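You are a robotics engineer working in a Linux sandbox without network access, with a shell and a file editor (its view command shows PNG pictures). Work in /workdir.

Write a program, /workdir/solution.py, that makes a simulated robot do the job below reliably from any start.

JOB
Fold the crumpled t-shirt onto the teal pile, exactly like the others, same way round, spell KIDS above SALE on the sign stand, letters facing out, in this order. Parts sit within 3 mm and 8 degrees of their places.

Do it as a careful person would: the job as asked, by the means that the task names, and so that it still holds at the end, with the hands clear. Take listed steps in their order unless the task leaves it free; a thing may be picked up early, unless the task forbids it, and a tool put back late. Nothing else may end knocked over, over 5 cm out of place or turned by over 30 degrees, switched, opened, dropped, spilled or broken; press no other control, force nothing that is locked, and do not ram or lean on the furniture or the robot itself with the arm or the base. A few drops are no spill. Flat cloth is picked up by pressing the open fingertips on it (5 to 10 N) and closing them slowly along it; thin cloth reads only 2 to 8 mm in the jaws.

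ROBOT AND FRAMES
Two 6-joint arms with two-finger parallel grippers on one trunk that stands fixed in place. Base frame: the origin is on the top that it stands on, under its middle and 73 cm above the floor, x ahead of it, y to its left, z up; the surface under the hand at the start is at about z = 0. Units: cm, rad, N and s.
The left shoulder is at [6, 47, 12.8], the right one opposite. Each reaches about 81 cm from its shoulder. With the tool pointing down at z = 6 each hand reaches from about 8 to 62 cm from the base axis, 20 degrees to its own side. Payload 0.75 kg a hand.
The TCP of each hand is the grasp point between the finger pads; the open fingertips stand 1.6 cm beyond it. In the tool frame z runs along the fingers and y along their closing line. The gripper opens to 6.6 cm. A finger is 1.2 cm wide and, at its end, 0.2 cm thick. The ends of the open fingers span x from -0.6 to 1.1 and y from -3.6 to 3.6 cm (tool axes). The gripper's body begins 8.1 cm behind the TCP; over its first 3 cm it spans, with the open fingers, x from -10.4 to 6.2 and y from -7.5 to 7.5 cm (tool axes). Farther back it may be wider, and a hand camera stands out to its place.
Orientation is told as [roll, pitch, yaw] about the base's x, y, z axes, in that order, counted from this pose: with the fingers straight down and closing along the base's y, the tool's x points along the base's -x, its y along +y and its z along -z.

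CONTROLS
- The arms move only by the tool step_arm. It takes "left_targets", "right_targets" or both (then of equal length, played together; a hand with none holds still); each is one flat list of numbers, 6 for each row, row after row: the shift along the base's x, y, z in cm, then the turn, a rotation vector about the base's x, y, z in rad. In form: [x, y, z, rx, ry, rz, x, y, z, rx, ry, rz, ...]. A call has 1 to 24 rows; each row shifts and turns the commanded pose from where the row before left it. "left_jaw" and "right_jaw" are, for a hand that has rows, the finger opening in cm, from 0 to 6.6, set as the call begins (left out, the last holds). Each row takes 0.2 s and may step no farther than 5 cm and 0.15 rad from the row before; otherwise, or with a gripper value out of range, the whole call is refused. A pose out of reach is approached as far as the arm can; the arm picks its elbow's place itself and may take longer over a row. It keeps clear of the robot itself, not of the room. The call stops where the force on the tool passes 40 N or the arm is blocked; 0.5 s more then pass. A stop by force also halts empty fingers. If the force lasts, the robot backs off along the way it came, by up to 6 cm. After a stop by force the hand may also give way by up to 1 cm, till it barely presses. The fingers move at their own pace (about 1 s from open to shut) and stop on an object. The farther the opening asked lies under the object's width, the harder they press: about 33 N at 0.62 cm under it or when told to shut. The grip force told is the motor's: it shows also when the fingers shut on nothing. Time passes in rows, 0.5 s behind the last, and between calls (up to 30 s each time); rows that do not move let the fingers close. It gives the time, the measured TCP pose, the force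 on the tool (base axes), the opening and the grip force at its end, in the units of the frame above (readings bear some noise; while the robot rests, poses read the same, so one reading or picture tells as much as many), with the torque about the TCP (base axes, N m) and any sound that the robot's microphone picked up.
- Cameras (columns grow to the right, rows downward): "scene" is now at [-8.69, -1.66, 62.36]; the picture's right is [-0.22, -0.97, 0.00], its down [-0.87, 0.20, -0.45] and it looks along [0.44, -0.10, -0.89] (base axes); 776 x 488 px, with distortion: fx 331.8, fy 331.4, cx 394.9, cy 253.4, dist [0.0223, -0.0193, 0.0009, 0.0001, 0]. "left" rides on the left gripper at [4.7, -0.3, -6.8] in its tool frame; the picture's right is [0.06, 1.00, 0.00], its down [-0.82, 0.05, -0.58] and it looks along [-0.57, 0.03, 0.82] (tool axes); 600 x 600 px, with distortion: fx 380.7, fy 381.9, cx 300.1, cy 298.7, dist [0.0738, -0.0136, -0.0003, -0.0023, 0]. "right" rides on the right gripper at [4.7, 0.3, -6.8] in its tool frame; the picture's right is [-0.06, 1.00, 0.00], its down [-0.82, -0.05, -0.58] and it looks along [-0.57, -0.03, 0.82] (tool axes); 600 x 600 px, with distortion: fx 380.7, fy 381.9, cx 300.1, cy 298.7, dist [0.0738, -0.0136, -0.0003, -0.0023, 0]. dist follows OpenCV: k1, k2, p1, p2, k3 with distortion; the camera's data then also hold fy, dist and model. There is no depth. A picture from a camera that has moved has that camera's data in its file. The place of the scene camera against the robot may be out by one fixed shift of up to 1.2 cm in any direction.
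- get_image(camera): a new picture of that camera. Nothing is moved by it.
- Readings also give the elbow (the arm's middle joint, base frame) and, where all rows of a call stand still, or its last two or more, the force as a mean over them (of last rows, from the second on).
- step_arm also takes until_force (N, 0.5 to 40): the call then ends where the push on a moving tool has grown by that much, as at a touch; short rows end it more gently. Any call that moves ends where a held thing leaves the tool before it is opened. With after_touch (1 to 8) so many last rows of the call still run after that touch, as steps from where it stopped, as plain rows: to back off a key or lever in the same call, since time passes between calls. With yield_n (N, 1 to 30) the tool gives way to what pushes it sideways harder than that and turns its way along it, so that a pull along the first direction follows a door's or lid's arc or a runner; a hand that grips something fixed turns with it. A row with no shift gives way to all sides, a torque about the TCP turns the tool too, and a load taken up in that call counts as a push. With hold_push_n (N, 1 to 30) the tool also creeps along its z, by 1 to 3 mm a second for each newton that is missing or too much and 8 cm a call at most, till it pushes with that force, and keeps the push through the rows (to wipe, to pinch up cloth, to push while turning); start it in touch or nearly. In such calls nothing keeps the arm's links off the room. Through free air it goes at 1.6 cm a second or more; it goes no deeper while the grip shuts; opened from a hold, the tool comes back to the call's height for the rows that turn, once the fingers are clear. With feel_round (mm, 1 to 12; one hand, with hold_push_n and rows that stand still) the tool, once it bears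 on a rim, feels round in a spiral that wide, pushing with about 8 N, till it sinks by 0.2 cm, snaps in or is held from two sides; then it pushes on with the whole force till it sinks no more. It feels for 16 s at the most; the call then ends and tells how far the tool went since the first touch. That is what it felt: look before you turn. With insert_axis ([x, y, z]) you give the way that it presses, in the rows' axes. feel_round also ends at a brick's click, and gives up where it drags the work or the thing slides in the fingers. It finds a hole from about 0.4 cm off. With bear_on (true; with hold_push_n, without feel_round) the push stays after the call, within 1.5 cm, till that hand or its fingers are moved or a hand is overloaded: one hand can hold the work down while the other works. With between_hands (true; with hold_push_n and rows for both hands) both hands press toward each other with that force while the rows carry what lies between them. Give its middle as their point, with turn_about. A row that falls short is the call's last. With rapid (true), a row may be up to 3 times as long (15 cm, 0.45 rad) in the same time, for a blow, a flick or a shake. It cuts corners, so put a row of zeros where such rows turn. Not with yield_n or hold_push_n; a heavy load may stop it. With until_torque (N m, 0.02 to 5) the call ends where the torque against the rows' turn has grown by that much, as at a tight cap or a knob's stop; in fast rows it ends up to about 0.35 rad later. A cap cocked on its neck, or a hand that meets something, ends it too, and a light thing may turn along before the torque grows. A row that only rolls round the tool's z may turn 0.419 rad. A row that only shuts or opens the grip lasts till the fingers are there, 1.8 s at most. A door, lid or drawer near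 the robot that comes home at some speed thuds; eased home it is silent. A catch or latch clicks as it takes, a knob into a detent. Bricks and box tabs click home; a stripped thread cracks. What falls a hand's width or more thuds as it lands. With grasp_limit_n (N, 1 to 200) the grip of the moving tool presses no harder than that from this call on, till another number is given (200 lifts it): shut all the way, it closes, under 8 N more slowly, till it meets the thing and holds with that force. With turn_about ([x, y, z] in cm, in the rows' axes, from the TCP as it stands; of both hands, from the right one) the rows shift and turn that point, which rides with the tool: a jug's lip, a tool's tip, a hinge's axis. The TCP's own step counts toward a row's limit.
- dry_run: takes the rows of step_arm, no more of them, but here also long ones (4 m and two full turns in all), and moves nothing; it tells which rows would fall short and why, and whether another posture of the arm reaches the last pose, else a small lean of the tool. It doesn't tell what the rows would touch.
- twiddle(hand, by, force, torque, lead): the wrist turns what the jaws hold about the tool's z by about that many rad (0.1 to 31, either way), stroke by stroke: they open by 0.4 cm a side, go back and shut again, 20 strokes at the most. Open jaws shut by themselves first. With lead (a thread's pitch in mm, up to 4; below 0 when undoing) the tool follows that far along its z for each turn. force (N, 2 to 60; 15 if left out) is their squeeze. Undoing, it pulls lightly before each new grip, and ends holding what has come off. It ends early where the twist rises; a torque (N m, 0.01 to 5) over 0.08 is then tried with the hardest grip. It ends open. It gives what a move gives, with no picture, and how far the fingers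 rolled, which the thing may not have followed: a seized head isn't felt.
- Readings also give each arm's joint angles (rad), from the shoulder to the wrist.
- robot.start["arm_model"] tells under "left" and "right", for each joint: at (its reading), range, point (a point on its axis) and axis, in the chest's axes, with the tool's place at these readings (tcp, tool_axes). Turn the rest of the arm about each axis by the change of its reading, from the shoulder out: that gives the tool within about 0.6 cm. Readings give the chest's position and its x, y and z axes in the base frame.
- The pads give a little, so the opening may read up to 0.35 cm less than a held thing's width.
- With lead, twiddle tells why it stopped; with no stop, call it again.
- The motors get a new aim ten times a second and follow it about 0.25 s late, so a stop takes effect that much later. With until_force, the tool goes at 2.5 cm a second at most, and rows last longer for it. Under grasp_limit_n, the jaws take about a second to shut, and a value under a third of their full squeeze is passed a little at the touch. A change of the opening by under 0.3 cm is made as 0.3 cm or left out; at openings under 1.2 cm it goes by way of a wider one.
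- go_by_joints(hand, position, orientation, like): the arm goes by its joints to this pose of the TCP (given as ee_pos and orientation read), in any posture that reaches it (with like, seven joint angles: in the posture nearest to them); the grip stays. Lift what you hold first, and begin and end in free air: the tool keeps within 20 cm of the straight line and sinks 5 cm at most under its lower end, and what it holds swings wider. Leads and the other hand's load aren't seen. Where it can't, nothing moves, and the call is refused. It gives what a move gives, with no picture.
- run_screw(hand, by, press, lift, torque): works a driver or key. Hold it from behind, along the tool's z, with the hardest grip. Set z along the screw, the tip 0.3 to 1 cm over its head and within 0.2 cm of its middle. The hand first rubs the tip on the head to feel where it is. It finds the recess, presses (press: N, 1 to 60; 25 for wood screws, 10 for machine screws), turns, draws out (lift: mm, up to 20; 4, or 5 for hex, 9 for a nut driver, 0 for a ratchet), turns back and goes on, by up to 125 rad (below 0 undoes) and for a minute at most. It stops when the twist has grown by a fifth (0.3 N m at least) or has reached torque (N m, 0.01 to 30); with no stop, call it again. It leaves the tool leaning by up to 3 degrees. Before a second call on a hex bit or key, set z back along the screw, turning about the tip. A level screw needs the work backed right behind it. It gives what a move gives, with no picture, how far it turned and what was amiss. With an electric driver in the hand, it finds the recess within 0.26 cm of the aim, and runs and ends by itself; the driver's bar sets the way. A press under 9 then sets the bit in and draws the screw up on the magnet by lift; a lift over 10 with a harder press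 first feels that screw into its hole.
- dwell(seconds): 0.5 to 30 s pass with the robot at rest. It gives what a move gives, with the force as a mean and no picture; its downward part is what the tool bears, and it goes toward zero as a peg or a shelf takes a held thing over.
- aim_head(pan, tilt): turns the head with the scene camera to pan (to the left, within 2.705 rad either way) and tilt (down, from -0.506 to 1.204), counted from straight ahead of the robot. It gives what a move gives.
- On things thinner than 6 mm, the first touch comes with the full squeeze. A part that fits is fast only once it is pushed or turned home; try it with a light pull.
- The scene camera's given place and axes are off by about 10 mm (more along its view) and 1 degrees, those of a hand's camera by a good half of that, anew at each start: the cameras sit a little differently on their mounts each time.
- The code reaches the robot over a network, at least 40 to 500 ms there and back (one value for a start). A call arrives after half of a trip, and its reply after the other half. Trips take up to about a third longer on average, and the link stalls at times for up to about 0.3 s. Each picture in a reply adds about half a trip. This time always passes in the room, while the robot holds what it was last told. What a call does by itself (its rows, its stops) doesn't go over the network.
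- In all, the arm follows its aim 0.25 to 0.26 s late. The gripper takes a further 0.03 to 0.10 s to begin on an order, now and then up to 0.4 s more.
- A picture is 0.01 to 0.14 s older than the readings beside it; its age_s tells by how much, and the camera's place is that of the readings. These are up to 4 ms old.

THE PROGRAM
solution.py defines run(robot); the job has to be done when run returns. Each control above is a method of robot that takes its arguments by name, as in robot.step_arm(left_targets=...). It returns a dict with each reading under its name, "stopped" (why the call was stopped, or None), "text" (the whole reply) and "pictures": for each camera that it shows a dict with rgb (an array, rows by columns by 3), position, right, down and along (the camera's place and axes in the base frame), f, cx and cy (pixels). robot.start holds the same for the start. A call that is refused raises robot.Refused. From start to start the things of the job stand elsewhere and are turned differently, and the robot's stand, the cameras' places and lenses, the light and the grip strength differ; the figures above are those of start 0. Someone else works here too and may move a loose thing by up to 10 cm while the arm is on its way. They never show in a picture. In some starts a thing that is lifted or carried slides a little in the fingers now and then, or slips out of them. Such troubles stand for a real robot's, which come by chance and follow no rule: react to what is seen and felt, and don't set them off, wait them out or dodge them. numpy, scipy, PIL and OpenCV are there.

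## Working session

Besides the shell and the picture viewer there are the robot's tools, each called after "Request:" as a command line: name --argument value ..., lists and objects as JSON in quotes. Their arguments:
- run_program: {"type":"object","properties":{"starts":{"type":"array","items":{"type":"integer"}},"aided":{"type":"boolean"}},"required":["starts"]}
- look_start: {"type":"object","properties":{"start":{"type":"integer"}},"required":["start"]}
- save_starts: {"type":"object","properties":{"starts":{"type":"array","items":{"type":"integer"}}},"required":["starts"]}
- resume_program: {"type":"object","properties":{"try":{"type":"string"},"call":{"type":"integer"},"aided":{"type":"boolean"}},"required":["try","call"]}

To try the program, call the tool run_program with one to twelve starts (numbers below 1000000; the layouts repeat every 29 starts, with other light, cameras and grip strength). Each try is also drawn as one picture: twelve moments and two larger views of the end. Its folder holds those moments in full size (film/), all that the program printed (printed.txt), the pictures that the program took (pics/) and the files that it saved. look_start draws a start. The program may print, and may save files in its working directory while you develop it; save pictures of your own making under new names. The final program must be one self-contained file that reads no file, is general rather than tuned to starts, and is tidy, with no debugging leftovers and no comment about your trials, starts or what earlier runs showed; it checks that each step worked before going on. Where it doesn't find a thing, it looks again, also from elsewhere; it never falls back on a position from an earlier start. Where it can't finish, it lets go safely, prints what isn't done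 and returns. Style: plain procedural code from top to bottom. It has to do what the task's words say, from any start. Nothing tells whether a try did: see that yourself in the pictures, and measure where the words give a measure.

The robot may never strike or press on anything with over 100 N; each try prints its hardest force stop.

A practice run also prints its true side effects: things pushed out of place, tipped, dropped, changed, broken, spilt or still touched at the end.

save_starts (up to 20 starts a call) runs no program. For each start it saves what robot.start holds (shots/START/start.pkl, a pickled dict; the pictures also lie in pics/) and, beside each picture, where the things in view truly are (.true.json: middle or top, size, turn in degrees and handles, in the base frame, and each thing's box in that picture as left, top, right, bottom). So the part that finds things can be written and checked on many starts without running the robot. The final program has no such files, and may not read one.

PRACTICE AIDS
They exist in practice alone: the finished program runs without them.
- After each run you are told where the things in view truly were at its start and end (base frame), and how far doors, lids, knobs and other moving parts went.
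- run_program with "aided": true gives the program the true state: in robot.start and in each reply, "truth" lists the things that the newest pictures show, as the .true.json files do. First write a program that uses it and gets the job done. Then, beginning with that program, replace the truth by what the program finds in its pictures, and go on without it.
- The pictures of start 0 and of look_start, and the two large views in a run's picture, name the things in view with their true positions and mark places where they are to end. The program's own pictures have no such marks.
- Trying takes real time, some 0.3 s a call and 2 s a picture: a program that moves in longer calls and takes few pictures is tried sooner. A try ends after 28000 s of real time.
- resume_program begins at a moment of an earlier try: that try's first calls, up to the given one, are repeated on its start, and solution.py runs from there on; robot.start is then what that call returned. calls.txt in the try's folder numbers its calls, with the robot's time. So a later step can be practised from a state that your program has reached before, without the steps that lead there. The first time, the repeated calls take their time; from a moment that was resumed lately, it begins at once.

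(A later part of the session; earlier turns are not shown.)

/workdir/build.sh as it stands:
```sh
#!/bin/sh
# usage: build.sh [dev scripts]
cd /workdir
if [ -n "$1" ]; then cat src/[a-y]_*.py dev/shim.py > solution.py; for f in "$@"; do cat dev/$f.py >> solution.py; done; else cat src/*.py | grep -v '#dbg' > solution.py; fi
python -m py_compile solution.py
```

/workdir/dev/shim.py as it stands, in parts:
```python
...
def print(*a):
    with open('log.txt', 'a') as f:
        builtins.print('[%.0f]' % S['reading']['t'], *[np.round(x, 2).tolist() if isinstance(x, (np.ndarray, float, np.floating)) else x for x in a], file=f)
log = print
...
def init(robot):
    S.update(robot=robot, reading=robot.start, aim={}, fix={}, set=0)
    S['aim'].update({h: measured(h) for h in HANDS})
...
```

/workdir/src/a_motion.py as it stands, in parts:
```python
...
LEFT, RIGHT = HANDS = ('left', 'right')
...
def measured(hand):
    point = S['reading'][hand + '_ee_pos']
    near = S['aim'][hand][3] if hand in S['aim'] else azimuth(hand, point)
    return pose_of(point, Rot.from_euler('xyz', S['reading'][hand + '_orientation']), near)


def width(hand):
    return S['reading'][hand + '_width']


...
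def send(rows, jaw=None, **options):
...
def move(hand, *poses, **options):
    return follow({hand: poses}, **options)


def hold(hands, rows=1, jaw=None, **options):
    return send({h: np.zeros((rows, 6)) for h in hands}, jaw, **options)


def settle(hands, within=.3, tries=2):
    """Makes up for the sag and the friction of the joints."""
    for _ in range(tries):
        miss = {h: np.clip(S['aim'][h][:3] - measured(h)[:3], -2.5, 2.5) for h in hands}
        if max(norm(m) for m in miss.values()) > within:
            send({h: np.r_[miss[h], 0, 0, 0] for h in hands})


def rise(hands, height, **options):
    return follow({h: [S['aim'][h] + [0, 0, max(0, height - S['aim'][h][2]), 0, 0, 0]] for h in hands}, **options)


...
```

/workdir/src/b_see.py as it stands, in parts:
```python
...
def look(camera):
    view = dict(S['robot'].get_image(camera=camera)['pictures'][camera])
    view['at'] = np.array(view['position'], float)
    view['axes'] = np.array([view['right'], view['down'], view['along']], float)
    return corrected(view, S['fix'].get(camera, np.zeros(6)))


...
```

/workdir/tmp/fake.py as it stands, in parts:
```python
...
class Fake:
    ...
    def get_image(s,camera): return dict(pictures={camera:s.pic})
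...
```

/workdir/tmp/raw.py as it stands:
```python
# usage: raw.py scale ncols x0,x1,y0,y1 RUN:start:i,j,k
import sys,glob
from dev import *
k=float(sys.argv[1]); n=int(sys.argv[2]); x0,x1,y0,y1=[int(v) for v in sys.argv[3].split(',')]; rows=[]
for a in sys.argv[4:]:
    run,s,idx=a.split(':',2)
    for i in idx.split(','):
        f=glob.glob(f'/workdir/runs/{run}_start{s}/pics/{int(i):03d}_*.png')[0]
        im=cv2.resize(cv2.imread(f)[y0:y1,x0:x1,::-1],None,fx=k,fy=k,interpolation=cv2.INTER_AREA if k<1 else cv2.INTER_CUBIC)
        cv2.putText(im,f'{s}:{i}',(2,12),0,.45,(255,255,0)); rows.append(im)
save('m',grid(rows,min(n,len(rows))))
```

View /workdir/tmp/m.png

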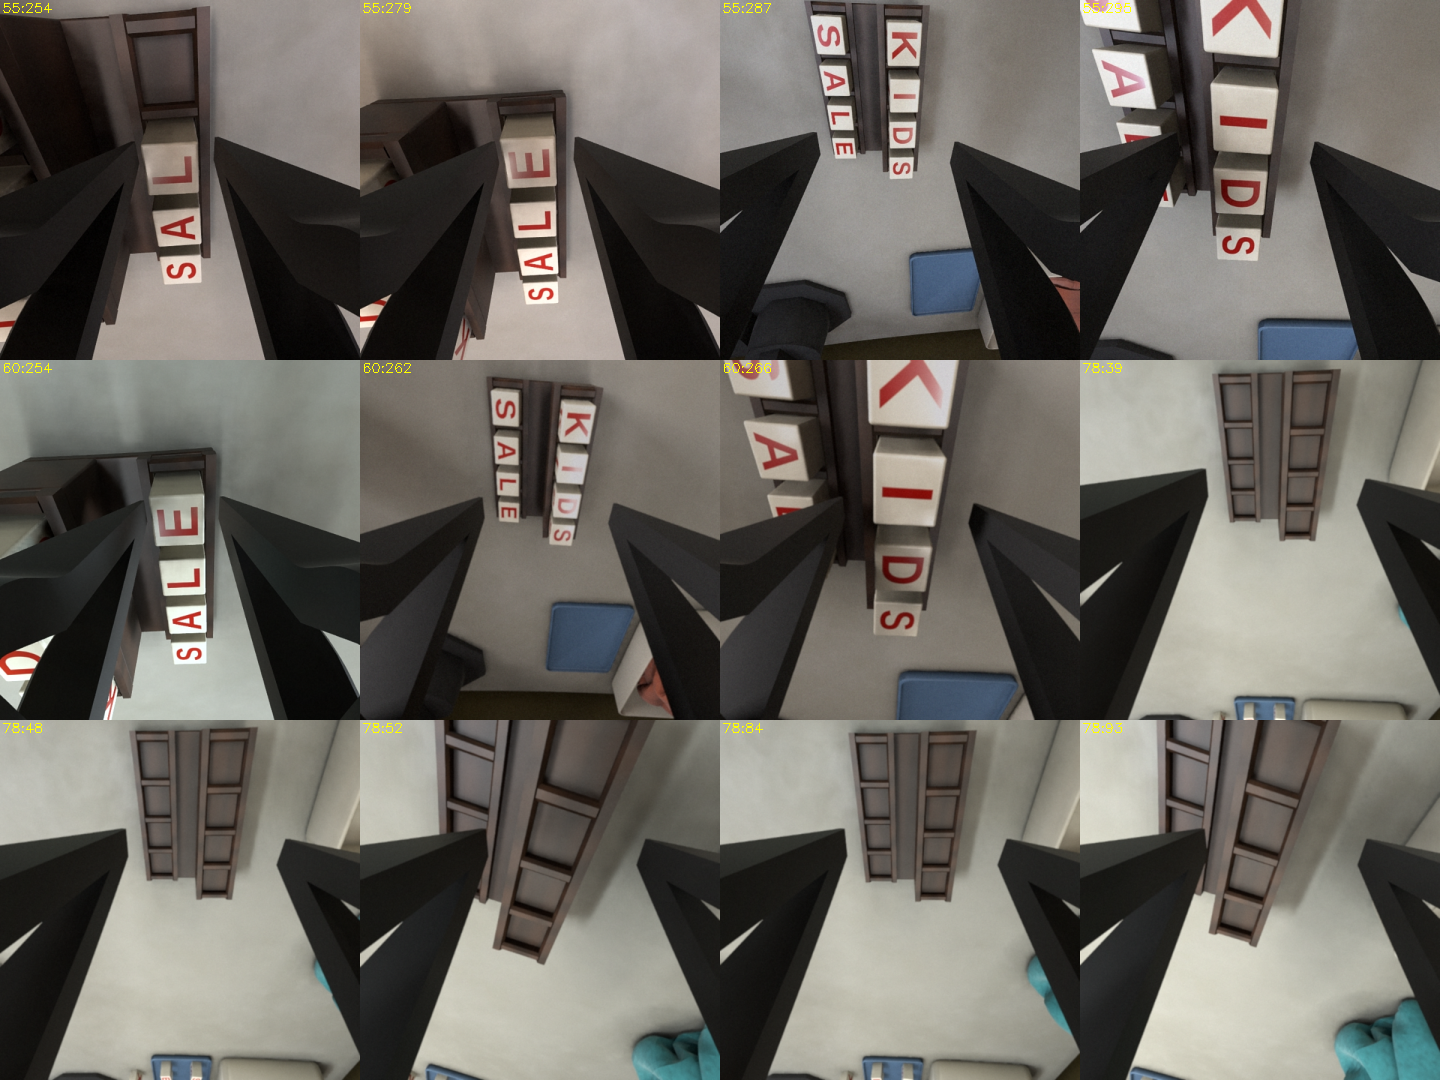

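```bash
cd /workdir/tmp; python -c "
import pickle,numpy as np
np.set_printoptions(precision=3,suppress=True)
for s in (44,55,36,60,69,74,78,81):
    S=pickle.load(open(f'../runs/058_start{s}/S.pkl','rb')); print(s,S['fix']['left'],S['fix']['right'])
"; python raw.py .8 3 0,600,0,600 058:78:13,14 058:55:13; ls ../runs/058_start60 ../runs/058_start60/film; cat dev.py | head -60
```

```text
44 [-0.027  0.7   -1.309 -0.    -0.002  0.015] [-0.257  0.671 -0.312  0.002  0.001 -0.003]
55 [ 0.559  0.2   -0.021  0.001 -0.003  0.01 ] [ 0.287 -0.013  0.635 -0.001 -0.001  0.005]
36 [ 0.007  0.181 -1.027  0.    -0.     0.006] [ 0.175  0.48  -0.099  0.001 -0.    -0.002]
60 [-0.255  0.206 -0.347  0.     0.001 -0.011] [-0.085  0.217  0.255  0.001 -0.001  0.003]
69 [ 0.264  0.653 -0.147  0.001  0.001 -0.   ] [-0.262  0.23   0.149 -0.001 -0.     0.001]
74 [-0.215 -0.734  0.494 -0.001  0.     0.002] [-0.64   0.131  0.711  0.     0.002 -0.004]
78 [ 0.671  0.473 -1.89  -0.    -0.002  0.248] [-0.202  0.567  1.198  0.001 -0.     0.003]
81 [ 0.171  0.113 -0.118  0.001 -0.001  0.005] [ 0.017  0.403 -0.103  0.001  0.    -0.006]
../runs/058_start60:
S.pkl
calls.txt
film
film.png
log.txt
pics
printed.txt
solution.py

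../runs/058_start60/film:
00_0s.png
01_12s.png
02_19s.png
03_42s.png
04_62s.png
05_84s.png
06_109s.png
07_135s.png
08_170s.png
09_228s.png
10_268s.png
11_293s.png
import sys,glob,json,pickle
from common import save,grid,loadpic
for f in sorted(glob.glob('/workdir/src/[a-y]_*.py')): exec(open(f).read())
S.update(aim={},fix={},set=0)
def V(p):
    v=dict(p); v['at']=np.array(v['position'],float); v['axes']=np.array([v['right'],v['down'],v['along']],float); return v
def data(s,run='026'): return pickle.load(open(f'/workdir/runs/{run}_start{s}/data.pkl','rb'))
def flip(im): return np.ascontiguousarray(np.clip(im,0,255).astype(np.uint8)[::-1,::-1])
STARTS=[0,1,2,3,4,6,10,14,20,22,24,28]
np.set_printoptions(precision=2,suppress=True,linewidth=200)
def overlay(v,solid,pose,hidden=(),g=.6,k=1):
    im=cv2.resize((255*(v['rgb']/255.)**g).astype(np.uint8),None,fx=k,fy=k,interpolation=cv2.INTER_CUBIC)
    P,_=visible_edges(solid,local(v['at'],pose))
    for u in project(v,placed(P,pose)): cv2.circle(im,tuple(int(t) for t in (u+.5)*k),1,(0,255,0),-1)
    for h in hidden: cv2.polylines(im,[cv2.convexHull((project(v,h)*k).astype(np.int32))],True,(255,255,0))
    return im
def rpic(run,s,n):
    d=f'/workdir/runs/{run}_start{s}'
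    S.update(pickle.load(open(d+'/S.pkl','rb')))
    f=glob.glob(d+f'/pics/{n:03d}_*.png')[0]
    return corrected(V(loadpic(f[:-4])),S['fix'][f[:-4].split('_')[-1]])
```

View /workdir/tmp/m.png

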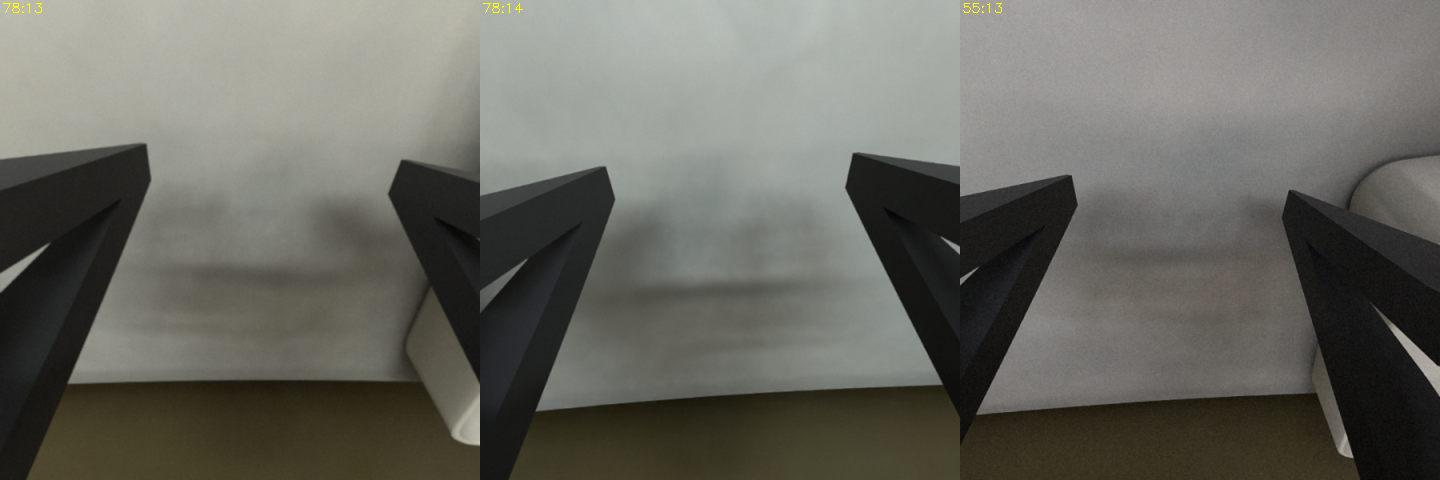

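```bash
cd /workdir/tmp; python raw.py 3 2 150,390,130,330 058:60:259,277 058:55:284,307; tail -32 ../runs/058_start55/calls.txt | cut -c1-100 | tr '\n' ';'; cat ../runs/058_start60/printed.txt | tail
```

```text
243 306.5 s step_arm;244 306.7 s get_image;245 309.3 s step_arm;246 310.7 s step_arm;247 310.9 s get_image;248 312.7 s step_arm;249 316.0 s step_arm;250 316.2 s get_image;251 316.5 s get_image;252 316.8 s get_image;253 318.6 s step_arm;254 321.9 s step_arm;255 322.1 s get_image;256 325.3 s step_arm;257 326.2 s step_arm;258 327.1 s step_arm;259 327.3 s get_image;260 328.4 s step_arm;261 329.3 s step_arm;262 330.2 s step_arm;263 330.4 s get_image;264 333.0 s step_arm;265 334.8 s step_arm;266 338.7 s step_arm;267 339.6 s step_arm;268 340.5 s step_arm;269 341.6 s step_arm;270 342.7 s step_arm;271 344.2 s step_arm;272 345.1 s step_arm;273 349.0 s step_arm;274 349.1 s get_image;
```

View /workdir/tmp/m.png

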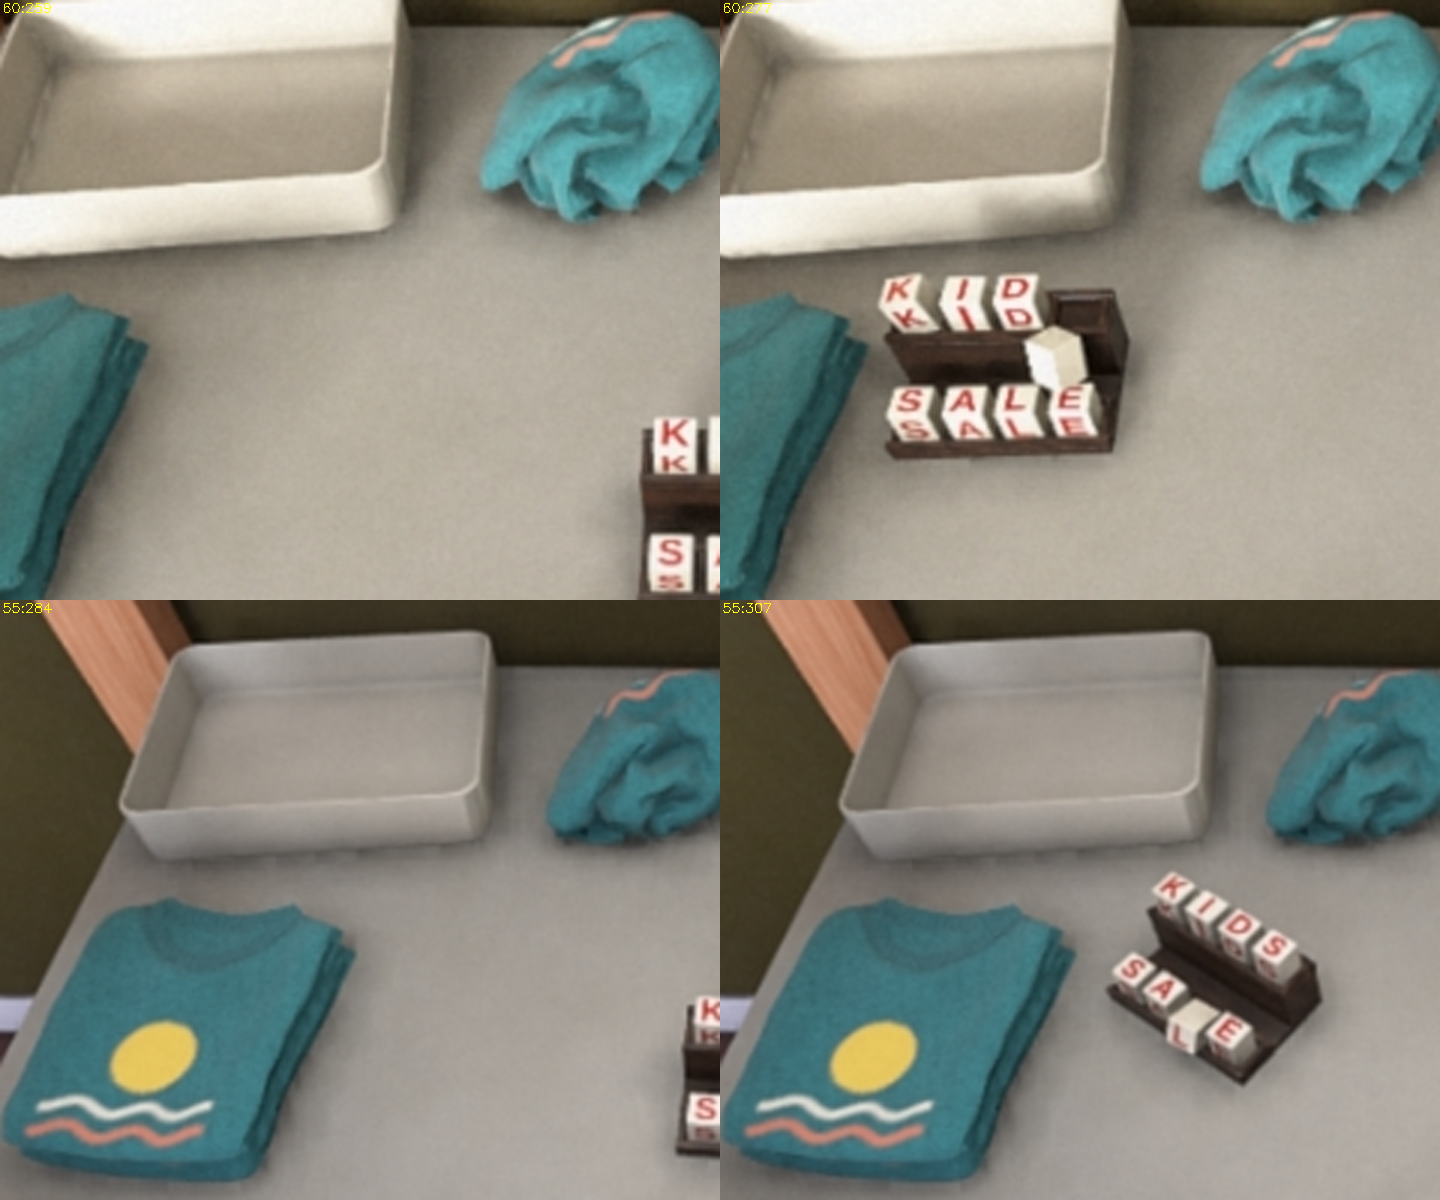

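```bash
cd /workdir; cat dev/st3.py | cut -c1-200; cat > dev/d1.py <<'EOF'

def blocks(tag):
    T = S['robot'].get_image(camera='scene').get('truth') or []
    look(LEFT)
    log(tag, measured(LEFT), width(LEFT), S['reading']['left_wrist_force'])
    log('  ', [(t['name'][-6:], t.get('centre'), t.get('yaw'), t.get('tilt')) for t in T if 'stand' in t['name'] or (('block' in t['name'] or 'letter' in t['name']) and t.get('tilt', 0) > 2)])

def run(robot):
    init(robot)
    blocks('now')
    if robot.start['t'] < 300:
        settle([LEFT])
        blocks('settled')
        send({LEFT: np.array([0, 0, -1.3, 0, 0, 0])})
        blocks('down')
    hold([LEFT], 1, 5.6)
    blocks('open')
    rise([LEFT], 14, step=3)
    blocks('up')
EOF
./build.sh d1
```

```text
STATE = {'fix': {'scene': np.array([0.3878711448178249, 1.9283349289367975, -0.819165392550195, -0.01773815026119293, 0.015176636268760323, 0.0032946037846617138]), 'left': np.array([-0.12244426336187
```

Request:
resume_program --try "058_start60" --call 240 --aided true

```text
start 60: the program ran to its end; ended at 290 s after 13 calls; force stops 0; side effects: none; picture: runs/059_start60/film.png
truly, at the start (base frame, cm): teal t-shirt middle [32.8, -4.9, 3.0], its own corners (two of the hem, then the upper outer ends) [[32.0, 2.2, 0.2], [32.6, -3.3, 0.1], [22.6, -8.5, 0.1], [40.3, 1.1, 0.1]], the middle of its top edge [30.1, -13.6, 0.4], 20% lying open; sign stand middle [36.2, 26.0, 2.7], turned -88.0 degrees; letter block middle [38.3, -35.1, 2.0], turned -72.0 degrees; letter block middle [33.1, -40.6, 2.0], turned -87.0 degrees; letter block middle [39.9, -45.8, 2.0], turned -99.0 degrees; letter block middle [33.1, -30.2, 2.0], turned -83.0 degrees; letter block middle [25.9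, -41.1, 1.5], turned -35.0 degrees; letter block middle [37.7, -39.8, 2.0], turned 96.0 degrees; letter block middle [33.1, -35.4, 2.0], turned -99.0 degrees; letter block middle [39.9, -30.2, 2.0], turned -99.0 degrees; letter tray middle [36.5, -38.0, 0.6], turned -90.0 degrees; orange shorts middle [56.7, -42.9, 3.6], its own corners (two of the hem, then the upper outer ends) [[61.5, -46.9, 0.5], [59.5, -35.9, 0.5], [61.8, -34.2, 3.0], [65.8, -47.2, 0.9]], the middle of its top edge [57.5, -34.4, 4.9], 19% lying open; sorting tub middle [56.5, -42.0, 3.0], turned -90.0 degrees
truly, at the end (base frame, cm): teal t-shirt middle [59.8, 6.8, 3.7], its own corners (two of the hem, then the upper outer ends) [[56.9, 10.1, 0.4], [60.4, 9.9, 3.4], [58.7, 3.7, 0.1], [60.8, 10.7, 0.1]], the middle of its top edge [60.2, -1.3, 0.5], 15% lying open; sign stand middle [36.2, 26.4, 2.7], turned -88.0 degrees; letter block middle [39.1, 21.7, 6.4], turned -89.0 degrees; letter block middle [33.2, 27.9, 2.3], turned -87.0 degrees; letter block middle [33.4, 24.7, 2.3], turned -88.0 degrees; letter block middle [33.6, 21.5, 2.3], turned -88.0 degrees; letter block middle [38.7, 31.2, 6.1], turned -88.0 degrees; letter block middle [38.9, 28.1, 6.1], turned -90.0 degrees; letter block middle [39.0, 24.8, 6.1], turned -87.0 degrees; letter block middle [33.2, 31.1, 2.3], turned -88.0 degrees; folded teal t-shirt middle [32.3, 46.3, 3.1], turned -89.0 degrees; folded teal t-shirt middle [32.5, 45.9, 1.0], turned -90.0 degrees; sorting tub middle [61.0, 37.3, 3.0], turned -84.0 degrees; letter tray middle [36.5, -38.0, 0.6], turned -90.0 degrees; orange shorts middle [56.7, -42.9, 3.6], its own corners (two of the hem, then the upper outer ends) [[61.5, -46.9, 0.5], [59.5, -35.9,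 0.5], [61.8, -34.2, 3.0], [65.8, -47.2, 0.9]], the middle of its top edge [57.5, -34.4, 4.9], 19% lying open; sorting tub middle [56.5, -42.0, 3.0], turned -90.0 degrees
```

Request:
resume_program --try "058_start55" --call 270 --aided true

```text
start 55: the program ran to its end; ended at 347 s after 8 calls; force stops 0; side effects: none; picture: runs/060_start55/film.png
truly, at the start (base frame, cm): teal t-shirt middle [32.8, -9.9, 3.0], its own corners (two of the hem, then the upper outer ends) [[32.0, -2.8, 0.2], [32.6, -8.3, 0.1], [22.6, -13.5, 0.1], [40.3, -3.9, 0.1]], the middle of its top edge [30.1, -18.6, 0.4], 20% lying open; sign stand middle [33.2, 17.3, 2.7], turned -117.0 degrees; letter block middle [39.9, -40.4, 2.0], turned -87.0 degrees; letter block middle [31.8, -46.5, 2.0], turned -101.0 degrees; letter block middle [39.9, -50.8, 2.0], turned -99.0 degrees; letter block middle [33.1, -35.2, 2.0], turned -83.0 degrees; letter block middle [25.7, -51.0, 1.5], turned -146.0 degrees; letter block middle [39.9, -45.6, 2.0], turned -83.0 degrees; letter block middle [32.1, -41.3, 2.0], turned 122.0 degrees; letter block middle [39.9, -35.2, 2.0], turned -99.0 degrees; folded teal t-shirt middle [31.2, 39.7, 3.1], turned -93.0 degrees; folded teal t-shirt middle [31.4, 38.9, 1.0], turned -95.0 degrees; sorting tub middle [60.8, 36.2, 3.0], turned -84.0 degrees; letter tray middle [36.5, -43.0, 0.6], turned -90.0 degrees; orange shorts middle [56.7, -47.9, 3.6], its own corners (two of the hem, then the upper outer ends) [[61.5, -51.9, 0.5], [59.5, -40.9, 0.5], [61.8, -39.2, 3.0], [65.8, -52.2, 0.9]], the middle of its top edge [57.5, -39.4, 4.9], 19% lying open; sorting tub middle [56.5, -47.0, 3.0], turned -90.0 degrees
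truly, at the end (base frame, cm): teal t-shirt middle [57.8, 6.7, 3.4], its own corners (two of the hem, then the upper outer ends) [[55.0, 9.2, 0.5], [59.9, 11.1, 3.9], [57.6, 3.4, 0.1], [54.5, 11.8, 0.1]], the middle of its top edge [60.6, -0.7, 0.2], 15% lying open; sign stand middle [34.9, 17.8, 2.7], turned -124.0 degrees; letter block middle [34.6, 12.1, 6.1], turned -125.0 degrees; letter block middle [33.5, 20.7, 2.3], turned -126.0 degrees; letter block middle [31.0, 18.3, 2.5], turned -118.0 degrees; letter block middle [29.9, 15.4, 2.3], turned -123.0 degrees; letter block middle [39.9, 20.3, 6.1], turned -123.0 degrees; letter block middle [38.2, 17.5, 6.1], turned -125.0 degrees; letter block middle [36.4, 14.8, 6.1], turned -124.0 degrees; letter block middle [35.2, 23.3, 2.3], turned -124.0 degrees; folded teal t-shirt middle [31.2, 39.7, 3.1], turned -93.0 degrees; folded teal t-shirt middle [31.4, 38.9, 1.0], turned -95.0 degrees; sorting tub middle [60.8, 36.2, 3.0], turned -84.0 degrees; letter tray middle [36.5, -43.0, 0.6], turned -90.0 degrees; orange shorts middle [56.7, -47.9, 3.6], its own corners (two of the hem, then the upper outer ends) [[61.5, -51.9, 0.5], [59.5, -40.9, 0.5], [61.8, -39.2, 3.0], [65.8, -52.2, 0.9]], the middle of its top edge [57.5, -39.4, 4.9], 19% lying open; sorting tub middle [56.5, -47.0, 3.0], turned -90.0 degrees
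```

```bash
cd /workdir/tmp; cat ../runs/059_start60/log.txt ../runs/060_start55/log.txt | cut -c1-300; ls ../runs/059_start60/pics ../runs/060_start55/pics | grep png | tr '\n' ' '
```

```text
[285] now [38.7, 26.36, 4.79, -1.53, -0.01, 0.03] 3.55 [5.3, -3.6, -4.1]
[285]    [(' stand', [35.8, 26.6, 3.7], -88.0, 1)]
[285] settled [38.7, 26.36, 4.79, -1.53, -0.01, 0.03] 3.55 [5.3, -3.6, -4.1]
[285]    [(' stand', [35.8, 26.6, 3.7], -88.0, 1)]
[286] down [38.9, 26.22, 4.5, -1.53, 0.01, 0.01] 3.55 [0.8, -0.5, -2.2]
[286]    [(' stand', [36.1, 26.4, 3.4], -88.0, 1)]
[288] open [38.92, 26.22, 4.41, -1.53, 0.01, 0.01] 5.54 [2.3, -0.6, 1.3]
[288]    [(' stand', [36.2, 26.4, 2.7], -88.0, 0), (' block', [39.1, 21.7, 6.4], -89.0, 18)]
[289] up [38.84, 26.43, 12.6, -1.53, -0.01, 0.02] 5.54 [0.2, -0.9, -2.0]
[289]    [(' stand', [36.2, 26.4, 2.7], -88.0, 0), (' block', [39.1, 21.7, 6.4], -89.0, 18)]
[343] now [37.22, 15.97, 5.59, -2.08, -0.08, -0.0] 5.55 [2.7, -2.2, -0.8]
[343]    [(' stand', [34.9, 17.8, 2.7], -124.0, 0), (' block', [31.0, 18.3, 2.5], -118.0, 67)]
[344] open [37.21, 15.98, 5.59, -2.08, -0.08, -0.0] 5.55 [2.2, -2.7, 0.1]
[344]    [(' stand', [34.9, 17.8, 2.7], -124.0, 0), (' block', [31.0, 18.3, 2.5], -118.0, 67)]
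[346] up [37.31, 15.92, 13.08, -2.07, -0.09, 0.0] 5.55 [-0.1, -0.6, -2.5]
[346]    [(' stand', [34.9, 17.8, 2.7], -124.0, 0), (' block', [31.0, 18.3, 2.5], -118.0, 67)]
276_scene.png 277_left.png 278_scene.png 279_left.png 281_scene.png 282_left.png 284_scene.png 285_left.png 287_scene.png 288_left.png 308_scene.png 309_left.png 311_scene.png 312_left.png 314_scene.png 315_left.png 
```

```bash
cd /workdir; cat > dev/d1.py <<'EOF'

def blocks(tag):
    T = S['robot'].get_image(camera='scene').get('truth') or []
    log(tag, measured(LEFT), width(LEFT), S['reading']['left_wrist_force'], [(t['name'][-6:], t.get('centre'), t.get('yaw'), t.get('tilt')) for t in T if 'stand' in t['name'] or (('block' in t['name'] or 'letter' in t['name']) and t.get('tilt', 0) > 2)])

def run(robot):
    init(robot)
    blocks('now')
    hold([LEFT], 8, hold_push_n=4)
    blocks('down')
    print(S['reading']['text'][:300])
    for push, step in ((4, 1.5), (2, 2.5)):
        for x, y, r in ((30, 10, -1.53), (29, -3, -1.53), (29, -3, -.3), (33, 12, -.3), (38, 25, -.3), (29, -3, -.3), (29, -3, -2.2), (38, 24, -2.2)):
            ok = move(LEFT, (x, y, S['aim'][LEFT][2], r), step=step, hold_push_n=push)
            blocks('%s %s %s %s' % (ok, x, y, r))
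    hold([LEFT], 1, 5.6)
    blocks('open')
    rise([LEFT], 14, step=3)
    blocks('up')
EOF
./build.sh d1
```

```text
(no output)
```

Request:
resume_program --try "058_start60" --call 240 --aided true

```text
start 60: the program ran to its end; ended at 339 s after 39 calls; force stops 0; side effects: none; picture: runs/061_start60/film.png
truly, at the start (base frame, cm): teal t-shirt middle [32.8, -4.9, 3.0], its own corners (two of the hem, then the upper outer ends) [[32.0, 2.2, 0.2], [32.6, -3.3, 0.1], [22.6, -8.5, 0.1], [40.3, 1.1, 0.1]], the middle of its top edge [30.1, -13.6, 0.4], 20% lying open; sign stand middle [36.2, 26.0, 2.7], turned -88.0 degrees; letter block middle [38.3, -35.1, 2.0], turned -72.0 degrees; letter block middle [33.1, -40.6, 2.0], turned -87.0 degrees; letter block middle [39.9, -45.8, 2.0], turned -99.0 degrees; letter block middle [33.1, -30.2, 2.0], turned -83.0 degrees; letter block middle [25.9, -41.1, 1.5], turned -35.0 degrees; letter block middle [37.7, -39.8, 2.0], turned 96.0 degrees; letter block middle [33.1, -35.4, 2.0], turned -99.0 degrees; letter block middle [39.9, -30.2, 2.0], turned -99.0 degrees; letter tray middle [36.5, -38.0, 0.6], turned -90.0 degrees; orange shorts middle [56.7, -42.9, 3.6], its own corners (two of the hem, then the upper outer ends) [[61.5, -46.9, 0.5], [59.5, -35.9, 0.5], [61.8, -34.2, 3.0], [65.8, -47.2, 0.9]], the middle of its top edge [57.5, -34.4, 4.9], 19% lying open; sorting tub middle [56.5, -42.0, 3.0], turned -90.0 degrees
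truly, at the end (base frame, cm): teal t-shirt middle [59.8, 6.8, 3.7], its own corners (two of the hem, then the upper outer ends) [[56.9, 10.1, 0.4], [60.4, 9.9, 3.4], [58.7, 3.7, 0.1], [60.8, 10.7, 0.1]], the middle of its top edge [60.2, -1.3, 0.5], 15% lying open; sign stand middle [35.8, 25.3, 2.7], turned -126.0 degrees; letter block middle [35.2, 19.8, 6.1], turned -126.0 degrees; letter block middle [34.4, 28.2, 2.3], turned -126.0 degrees; letter block middle [32.6, 25.6, 2.3], turned -126.0 degrees; letter block middle [30.7, 23.0, 2.3], turned -126.0 degrees; letter block middle [40.7, 27.6, 6.1], turned -126.0 degrees; letter block middle [39.0, 25.0, 6.1], turned -126.0 degrees; letter block middle [37.1, 22.3, 6.1], turned -126.0 degrees; letter block middle [36.3, 30.9, 2.3], turned -126.0 degrees; folded teal t-shirt middle [32.3, 46.3, 3.1], turned -89.0 degrees; folded teal t-shirt middle [32.5, 45.9, 1.0], turned -90.0 degrees; sorting tub middle [61.0, 37.3, 3.0], turned -84.0 degrees; letter tray middle [36.5, -38.0, 0.6], turned -90.0 degrees; orange shorts middle [56.7, -42.9, 3.6], its own corners (two of the hem, then the upper outer ends) [[61.5, -46.9, 0.5], [59.5, -35.9, 0.5], [61.8, -34.2, 3.0], [65.8, -47.2, 0.9]], the middle of its top edge [57.5, -34.4, 4.9], 19% lying open; sorting tub middle [56.5, -42.0, 3.0], turned -90.0 degrees
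```

```bash
cd /workdir/tmp; cat ../runs/061_start60/log.txt | cut -c1-300
```

```text
[285] now [38.7, 26.36, 4.79, -1.53, -0.01, 0.03] 3.55 [5.3, -3.6, -4.1] [(' stand', [35.8, 26.6, 3.7], -88.0, 1)]
[287] down [38.83, 26.25, 4.31, -1.53, 0.01, 0.01] 3.55 [0.5, 0.6, -2.0] [(' stand', [36.0, 26.5, 3.2], -88.0, 2)]
[287] t: 287.1
left_ee_pos: [38.83, 26.25, 4.31]
left_orientation: [0.009, 0.01, -1.529]
left_wrist_force: [0.5, 0.6, -2.0]
left_mean force: [2.42, -1.65, -2.84]
left_ft_torque: [0.08, 0.03, -0.03]
left_width: 3.55
left_finger_force: 32.1
left_joint angles: [0.571, 0.26, 0.0, 1.873, -0.017, 1.009, -0.949]
[290] True 30 10 -1.53 [30.34, 10.32, 3.65, -1.54, 0.02, -0.01] 3.55 [-2.3, 5.2, 1.1] [(' stand', [27.5, 10.5, 2.7], -89.0, 0)]
[293] True 29 -3 -1.53 [29.66, -2.7, 3.6, -1.53, 0.03, -0.01] 3.55 [-2.6, 8.0, 3.2] [(' stand', [26.9, -2.5, 2.7], -88.0, 0)]
[296] True 29 -3 -0.3 [28.86, -3.27, 3.61, -0.32, 0.03, 0.03] 3.55 [-1.6, 2.4, 4.2] [(' stand', [27.6, -5.8, 2.7], -19.0, 0)]
[299] True 33 12 -0.3 [32.79, 11.22, 3.64, -0.3, 0.02, 0.03] 3.55 [1.8, -6.4, 5.0] [(' stand', [31.6, 8.7, 2.7], -18.0, 0)]
[302] True 38 25 -0.3 [37.96, 24.23, 3.66, -0.3, 0.02, 0.03] 3.55 [2.9, -4.8, 4.1] [(' stand', [36.8, 21.7, 2.7], -18.0, 0)]
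[306] True 29 -3 -0.3 [29.9, -2.76, 3.59, -0.29, 0.03, 0.03] 3.55 [-2.0, 7.9, 4.4] [(' stand', [28.8, -5.3, 2.7], -17.0, 0)]
[310] True 29 -3 -2.2 [29.22, -3.16, 3.54, -2.17, 0.0, -0.02] 3.55 [2.8, -5.8, 6.6] [(' stand', [27.1, -1.3, 2.7], -124.0, 0)]
[314] True 38 24 -2.2 [37.89, 23.3, 3.61, -2.2, 0.0, -0.03] 3.55 [1.9, -5.3, 6.4] [(' stand', [35.8, 25.1, 2.7], -126.0, 0)]
[317] True 30 10 -1.53 [30.26, 10.22, 3.55, -1.54, 0.03, -0.02] 3.55 [-2.3, 5.6, 5.3] [(' stand', [27.4, 10.4, 2.7], -88.0, 0)]
[319] True 29 -3 -1.53 [29.28, -2.86, 3.53, -1.53, 0.03, -0.01] 3.55 [-2.7, 6.7, 2.1] [(' stand', [26.5, -2.7, 2.7], -88.0, 0)]
[321] True 29 -3 -0.3 [28.82, -3.24, 3.58, -0.33, 0.02, 0.03] 3.55 [-4.6, 6.9, 2.7] [(' stand', [27.6, -5.7, 2.7], -20.0, 0)]
[324] True 33 12 -0.3 [32.81, 11.44, 3.56, -0.3, 0.02, 0.03] 3.55 [2.4, -5.7, 1.6] [(' stand', [31.6, 8.9, 2.7], -18.0, 0)]
[326] True 38 25 -0.3 [37.86, 24.42, 3.59, -0.3, 0.01, 0.03] 3.55 [4.0, -4.6, 2.5] [(' stand', [36.7, 21.9, 2.7], -18.0, 0)]
[329] True 29 -3 -0.3 [29.5, -2.85, 3.52, -0.29, 0.03, 0.03] 3.55 [-2.3, 7.5, 3.3] [(' stand', [28.4, -5.4, 2.7], -17.0, 0)]
[332] True 29 -3 -2.2 [29.11, -3.11, 3.46, -2.17, 0.0, -0.02] 3.55 [3.0, -5.9, 5.6] [(' stand', [27.0, -1.3, 2.7], -125.0, 0)]
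[336] True 38 24 -2.2 [37.86, 23.45, 3.54, -2.19, -0.0, -0.03] 3.55 [3.0, -3.7, 4.4] [(' stand', [35.8, 25.3, 2.7], -126.0, 0)]
[338] open [37.89, 23.49, 3.54, -2.2, -0.0, -0.03] 5.58 [0.0, 0.8, 0.0] [(' stand', [35.8, 25.3, 2.7], -126.0, 0)]
[339] up [37.88, 23.88, 11.89, -2.2, -0.02, -0.02] 5.58 [-0.1, -0.8, -1.8] [(' stand', [35.8, 25.3, 2.7], -126.0, 0)]
```

```bash
cd /workdir; cat src/e_spread.py
```

```text
# ---------------------------------------------------------------- handling cloth

MAT = level_grid((2, 66), (-36, 38), .3, .25)
BODY = 31.3


def shirt_cells():
    """The points of the table that the shirt covers, as the head sees it."""
    view = look('scene')
    pile = cover(view, [placed(corners(PILE[0]) * 1.15, S['pile'])])
    mask = cv2.medianBlur(np.uint8(teal(*tinted(view, MAT)) & (sample(view, MAT, pile) < .5)), 3)
    parts = blobs(cv2.morphologyEx(mask, cv2.MORPH_CLOSE, np.ones((5, 5))), 800)
    if not parts:
        raise Trouble('the shirt is not in sight')
    return MAT[binary_fill_holes(parts[0]), :2]


def curtain(x, half, heights):
    """An upright grid across the lane, for looking at hanging cloth."""
    return np.roll(level_grid((S['lane'] - half, S['lane'] + half), heights, x, .25), 1, -1)


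def print_shows(grid):
    red, green, blue = tinted(look('scene'), grid)
    cloth = solid_part(teal(red, green, blue), 5)
    return np.count_nonzero(cloth & (red > .85 * green) & (green > .25)) > 130


def own_cells(cells, frame):
    return turned(cells - frame[:2], -frame[3])


def outline(own, side, x, reach=1.):
    """How far the cloth stands out to one side, at a place along it."""
    return np.max(side * own[abs(own[:, 0] - x) < reach, 1], initial=0)


def tip_toward(cells, way, size=3.):
    """The middle of the bit of cloth that stands out farthest along a bearing."""
    tip = cells[(cells @ unit(way)).argmax()]
    return cells[norm(cells - tip) < size].mean(0)


def over_spot(hand, spot, height):
    """The pose that points at a spot on the table, leaning only so that both fingertips still touch."""
    leans = spot[4:] + np.outer(sorted(np.linspace(-.9, .9, 37), key=abs), unit(spot[3]))
    lean = leans[within_reach(hand, spot[:3] + [0, 0, height], leans).argmax()]
    fingers = pointing(lean)
    return np.r_[spot[:3] + fingers * height / fingers[2], spot[3], lean]


def off_the_tray(spot, jaw):
    """The spot, moved to the left where a fingertip would come down on the tray."""
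    least = S['tray'][:, 1].max() + 1.4 + jaw / 2 * abs(np.cos(spot[3]))
    return np.r_[spot[0], max(spot[1], least), spot[2:]] if spot[0] > S['tray'][:, 0].min() - 3.5 else spot


def nip(spots, attempt, jaw=5.5, above=10, slides=None):
    """Presses the open fingertips on the cloth and closes them along it. Gives the hands that have no hold."""
    hands = list(spots)
    lows = {h: over_spot(h, off_the_tray(spots[h], jaw), 3.4) for h in hands}
    follow({h: [lows[h] + [0, 0, above - 3.4, 0, 0, 0]] for h in hands}, jaw=jaw)
    follow({h: [lows[h]] for h in hands}, step=2.5)
    if S['reading']['stopped']:
        return hands
    settle(hands, tries=1)
    push = min(4 + 1.5 * attempt, 8)
    hold(hands, 6, hold_push_n=push)
    show('down', *hands) #dbg
    slides = {h: np.r_[slides[h] if slides else (0, 0), 0, 0, 0, 0] for h in hands}
    send({h: np.outer([.4, .3, .3, 0, 0], slides[h]) for h in hands}, 0, hold_push_n=push)
    S['aim'].update({h: measured(h) - [0, 0, .5, 0, 0, 0] for h in hands})
    show('nip', *hands) #dbg
    return [h for h in hands if width(h) < .12]


def carry(ways, **options):
    """Moves hands that hold cloth."""
    follow(ways, **options)
    if S['reading']['stopped'] or min(width(h) for h in ways) < .07:
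        raise Trouble('the cloth has slipped')


def let_go(hands, jaw=5.5):
    hold(hands, 1, jaw)
    follow({h: [S['aim'][h] + [0, 0, max(0, 16 - S['aim'][h][2]), 0, 0, 0]] for h in hands})
    park(hands)


def drop():
    """Puts down whatever cloth the hands still hold, and takes them away."""
    for hand in HANDS:
        if .07 < width(hand) < 2 and S['aim'][hand][2] > 12:
            move(hand, (32, S['lane'] + 11 * SIDE[hand], 12, azimuth(hand, (32, 0))))
    let_go(HANDS)


def abreast(points, apart, inward=0):
    """Ways for both hands' fingertips, side by side, through points given by x and z, or also by y and a turn."""
    ways = {h: [] for h in HANDS}
    for point, h in itertools.product(points, HANDS):
        x, z, y, turn = (*point, S['lane'], 0)[:4]
        outward = SIDE[h] * unit(PI / 2 + turn)
        ways[h].append(tip_at(h, (*(outward * apart / 2 + (x, y)), z, turn, *(-inward * outward))))
    return ways


def stretch(x, z, apart, most):
    """Draws the hands apart till the cloth no longer sags between them. Gives their distance."""
    for _ in range(3):
        carry(abreast([(x, z)], apart))
        middle = (fingertip(LEFT) + fingertip(RIGHT)) / 2
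        grid = curtain(middle[0], apart / 4, (middle[2] - 20, middle[2]))
        cloth = cv2.medianBlur(np.uint8(teal(*tinted(look('scene'), grid))), 5)
        sag = middle[2] - np.percentile((cloth * grid[..., 2]).max(1), 20)
        slack = min(most, np.hypot(apart, 2 * sag)) - apart
        print('sag', apart, norm(fingertip(LEFT) - fingertip(RIGHT)), sag, slack) #dbg
        apart += slack
        if slack < 1.2:
            break
    return apart


# ---------------------------------------------------------------- spreading the shirt

def take_tip(hand, choose, above=10):
    """Nips the place that is chosen from the shirt's outline."""
    for attempt in range(4):
        cells = shirt_cells()
        spot = choose(cells, 3. + attempt)
        inward = bearing(cells[norm(cells - spot) < 8].mean(0) - spot)
        roll = azimuth(hand, spot) + np.clip(roll_for(hand, spot, inward) - azimuth(hand, spot), -.4 * attempt, .4 * attempt)
        lean = .04 * attempt * unit(roll + PI / 2) * np.sign(np.sin(inward - roll))
        if not nip({hand: np.r_[spot, 0, roll, lean]}, attempt, above=above):
            return
        let_go([hand])
    raise Trouble('the cloth cannot be picked up')


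def trail(hand):
    """Hangs the shirt from one hand and draws it out. Gives the chooser of the tip that hung lowest."""
    side = SIDE[hand]
    end = 26 if hand == LEFT else S['lane'] - 25
    carry({hand: [(*S['aim'][hand][:2], 14), (38, 3 * side, 53, -.9 * side), (26, end - 12 * side, 27, -1.1 * side), (18, end, 14, -1.1 * side)]})
    grip = S['aim'][hand][:2]
    return lambda cells, size: tip_toward(cells, bearing(cells[norm(cells - grip).argmax()] - grip), size)


def take_far_apart():
    """From any heap: takes the shirt by two tips that lie far apart."""
    hand = LEFT
    take_tip(hand, lambda cells, size: tip_toward(cells, 2.4, size), above=14)
    for turn in range(4):
        choose = trail(hand)
        keep = turn > 0 and norm(choose(shirt_cells(), 3) - S['aim'][hand][:2]) > 25
        if not keep:
            let_go([hand])
        hand = OTHER[hand]
        take_tip(hand, choose)
        if keep:
            return
    raise Trouble('the shirt does not hang out')


def take_sleeves():
    for hand in HANDS:
        take_tip(hand, lambda cells, size: tip_toward(cells[cells[:, 0] < 38], SIDE[hand] * PI / 2, size))


def change_hands():
    """Puts the held tips down one beyond the other and takes each with the other hand, which turns the shirt round."""
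    carry(abreast([(23, 13), (32, 27, S['lane'] + 6, -PI / 4), (35.5, 22, 11, -PI / 2), (35.5, 2.2, -6, -PI / 2)], 26))
    tips = {OTHER[h]: fingertip(h)[:2] for h in HANDS}
    let_go(HANDS)
    for hand in (RIGHT, LEFT):
        take_tip(hand, lambda cells, size: tip_toward(cells[norm(cells - tips[hand]).argsort()[:1200]], -PI / 2, size))
    carry({h: [(*S['aim'][h][:2], 13), (37 - 10 * SIDE[h], S['lane'] + 11 * SIDE[h], 26)] for h in HANDS})


def lay_toward():
    """Hangs the shirt between the hands and draws it onto the table. Gives their distance, and whether the print went under."""
    apart = np.clip(norm(fingertip(LEFT) - fingertip(RIGHT)), 20, 43)
    rise(HANDS, 13)
    apart = stretch(40, 40, apart, 45)
    face_down = print_shows(curtain(40, 14, (14, 42)))
    carry(abreast([(54, 40), (49, 30), (20, 2.2)], apart, .5), step=4)
    print('laid', apart, face_down) #dbg
    return apart, face_down


def find_hem(cells):
    """The middle and the outward bearing of the hem, if it lies open at the far side."""
    found = []
    for way in np.radians(np.arange(-36, 37, 2)):
        own = turned(cells, -way)
        edge = np.percentile(own[:, 0], 99)
        strip = own[own[:, 0] > edge - 17, 1]
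        middle = np.median(strip)
        filled = np.sign(BODY / 2 - abs(strip - middle)).sum() / (16 * 17 * BODY)
        found.append((filled, turned([edge + .3, middle], way), way))
    filled, middle, way = max(found, key=lambda hem: hem[0])
    print('hem', middle, way, filled) #dbg
    return (middle, way) if filled > .945 else None


def bare_hem():
    """Changes the holds on the shirt till it lies on its front with the hem open, and lets go."""
    changes = []
    for _ in range(8):
        apart, face_down = lay_toward()
        cells = shirt_cells()
        if not find_hem(cells):
            # Held across from a sleeve to the hem, the hand nearer to the far tip has the hem; held along one side, the other.
            hand = LEFT if (tip_toward(cells, 0)[1] > S['lane']) == (apart > 36) else RIGHT
            hand = OTHER[hand] if changes[-2:] == [hand, hand] else hand
            changes.append(hand)
            let_go([hand])
            take_tip(hand, lambda cells, size: tip_toward(cells[cells[:, 0] > cells[:, 0].max() - 7], .6 * SIDE[hand], size))
        elif face_down:
            return let_go(HANDS)
        else:
            changes = []
            change_hands()
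    raise Trouble('the hem does not come to lie open')


def hem_corners(cells, middle, way, attempt):
    """The spots at which to nip the hem's corners."""
    ends = cells[norm(cells - middle) < 21]
    spots, inset = {}, 1.15 + .15 * attempt
    for h in HANDS:
        outward, sideways = unit(way), SIDE[h] * unit(way + PI / 2)
        near = cells[norm(cells - ends[(ends @ (outward + sideways)).argmax()]) < 5]
        spot = outward * (np.percentile(near @ outward, 85) - inset) + sideways * (np.percentile(near @ sideways, 85) - inset)
        spots[h] = np.r_[spot, 0, way, -(.03 + .015 * attempt) * sideways]
    return spots


def lay_by_hem():
    """Hangs the shirt by its hem's corners and draws it out away from the robot, still held."""
    for attempt in range(4):
        cells = shirt_cells()
        hem = find_hem(cells)
        if not hem:
            raise Trouble('the hem does not lie open')
        if not nip(hem_corners(cells, *hem, attempt), attempt + 1, 4.5):
            break
        let_go(HANDS, 4)
    else:
        raise Trouble('the hem cannot be picked up')
    middle, way = hem
    x, y = middle - 6 * unit(way)
    carry(abreast([(x, 13, y, way), (36, 31, S['lane'], way / 2)], 26.5))
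    apart = stretch(34, 45.5, 26.5, 30) + .7
    carry(abreast([(11, 46)], apart))
    carry(abreast([(17, 41), (44, 10), (51, 4), (56.5, 1.6)], apart), step=4.9)


def neck_of(own):
    """The two points of the neck, on cloth that lies along its frame's x."""
    return np.array([tip_toward(own[abs(own[:, 1] - 5.5 * side) < 4], PI, 1) - [.5, 0] for side in (1, -1)])


def spread_pose():
    """The frame, from the neck toward the hem, and the length of a shirt that lies spread with its hem held; None if it does not."""
    cells = shirt_cells()
    frame = upright(*(fingertip(LEFT) + fingertip(RIGHT))[:2] / 2 + [1.2, 0], 0, 0)
    own, xs = own_cells(cells, frame), np.arange(-22, -4.)
    slope, offset = np.polyfit(xs, [(outline(own, 1, x) - outline(own, -1, x)) / 2 for x in xs], 1)
    hem = shifted(frame, [0, offset, 0], slope)
    tips = neck_of(own_cells(cells, hem))
    neck = placed([*tips.mean(0), 0], hem)
    frame, length = upright(*neck, bearing(hem[:3] - neck)), norm(hem[:3] - neck)
    own = own_cells(cells, frame)
    body = min(outline(own, side, x) for side in (1, -1) for x in np.arange(8, length - 5))
    sleeves = [outline(own, side, 14) for side in (1, -1)]
    print('pose', frame[:4], 'length', length, 'body', body, 'sleeves', *sleeves, 'tips', *tips) #dbg
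    if abs(frame[3]) < .2 and 41 < length < 46 and body > 13.5 and min(sleeves) > 16.8 and np.ptp(tips[:, 0]) < 2.5 and not print_shows(MAT):
        return frame, length


def spread_shirt():
    """Gets the shirt lying flat on its front, with its hem away from the robot and in both hands."""
    take = take_far_apart
    for _ in range(8):
        try:
            take()
            bare_hem()
            lay_by_hem()
            found = spread_pose()
            if found:
                return found
            let_go(HANDS, 4)
            take = take_sleeves
        except Trouble as trouble:
            print(trouble)
            drop()
            take = take_far_apart
    raise Trouble('the shirt cannot be spread')
```

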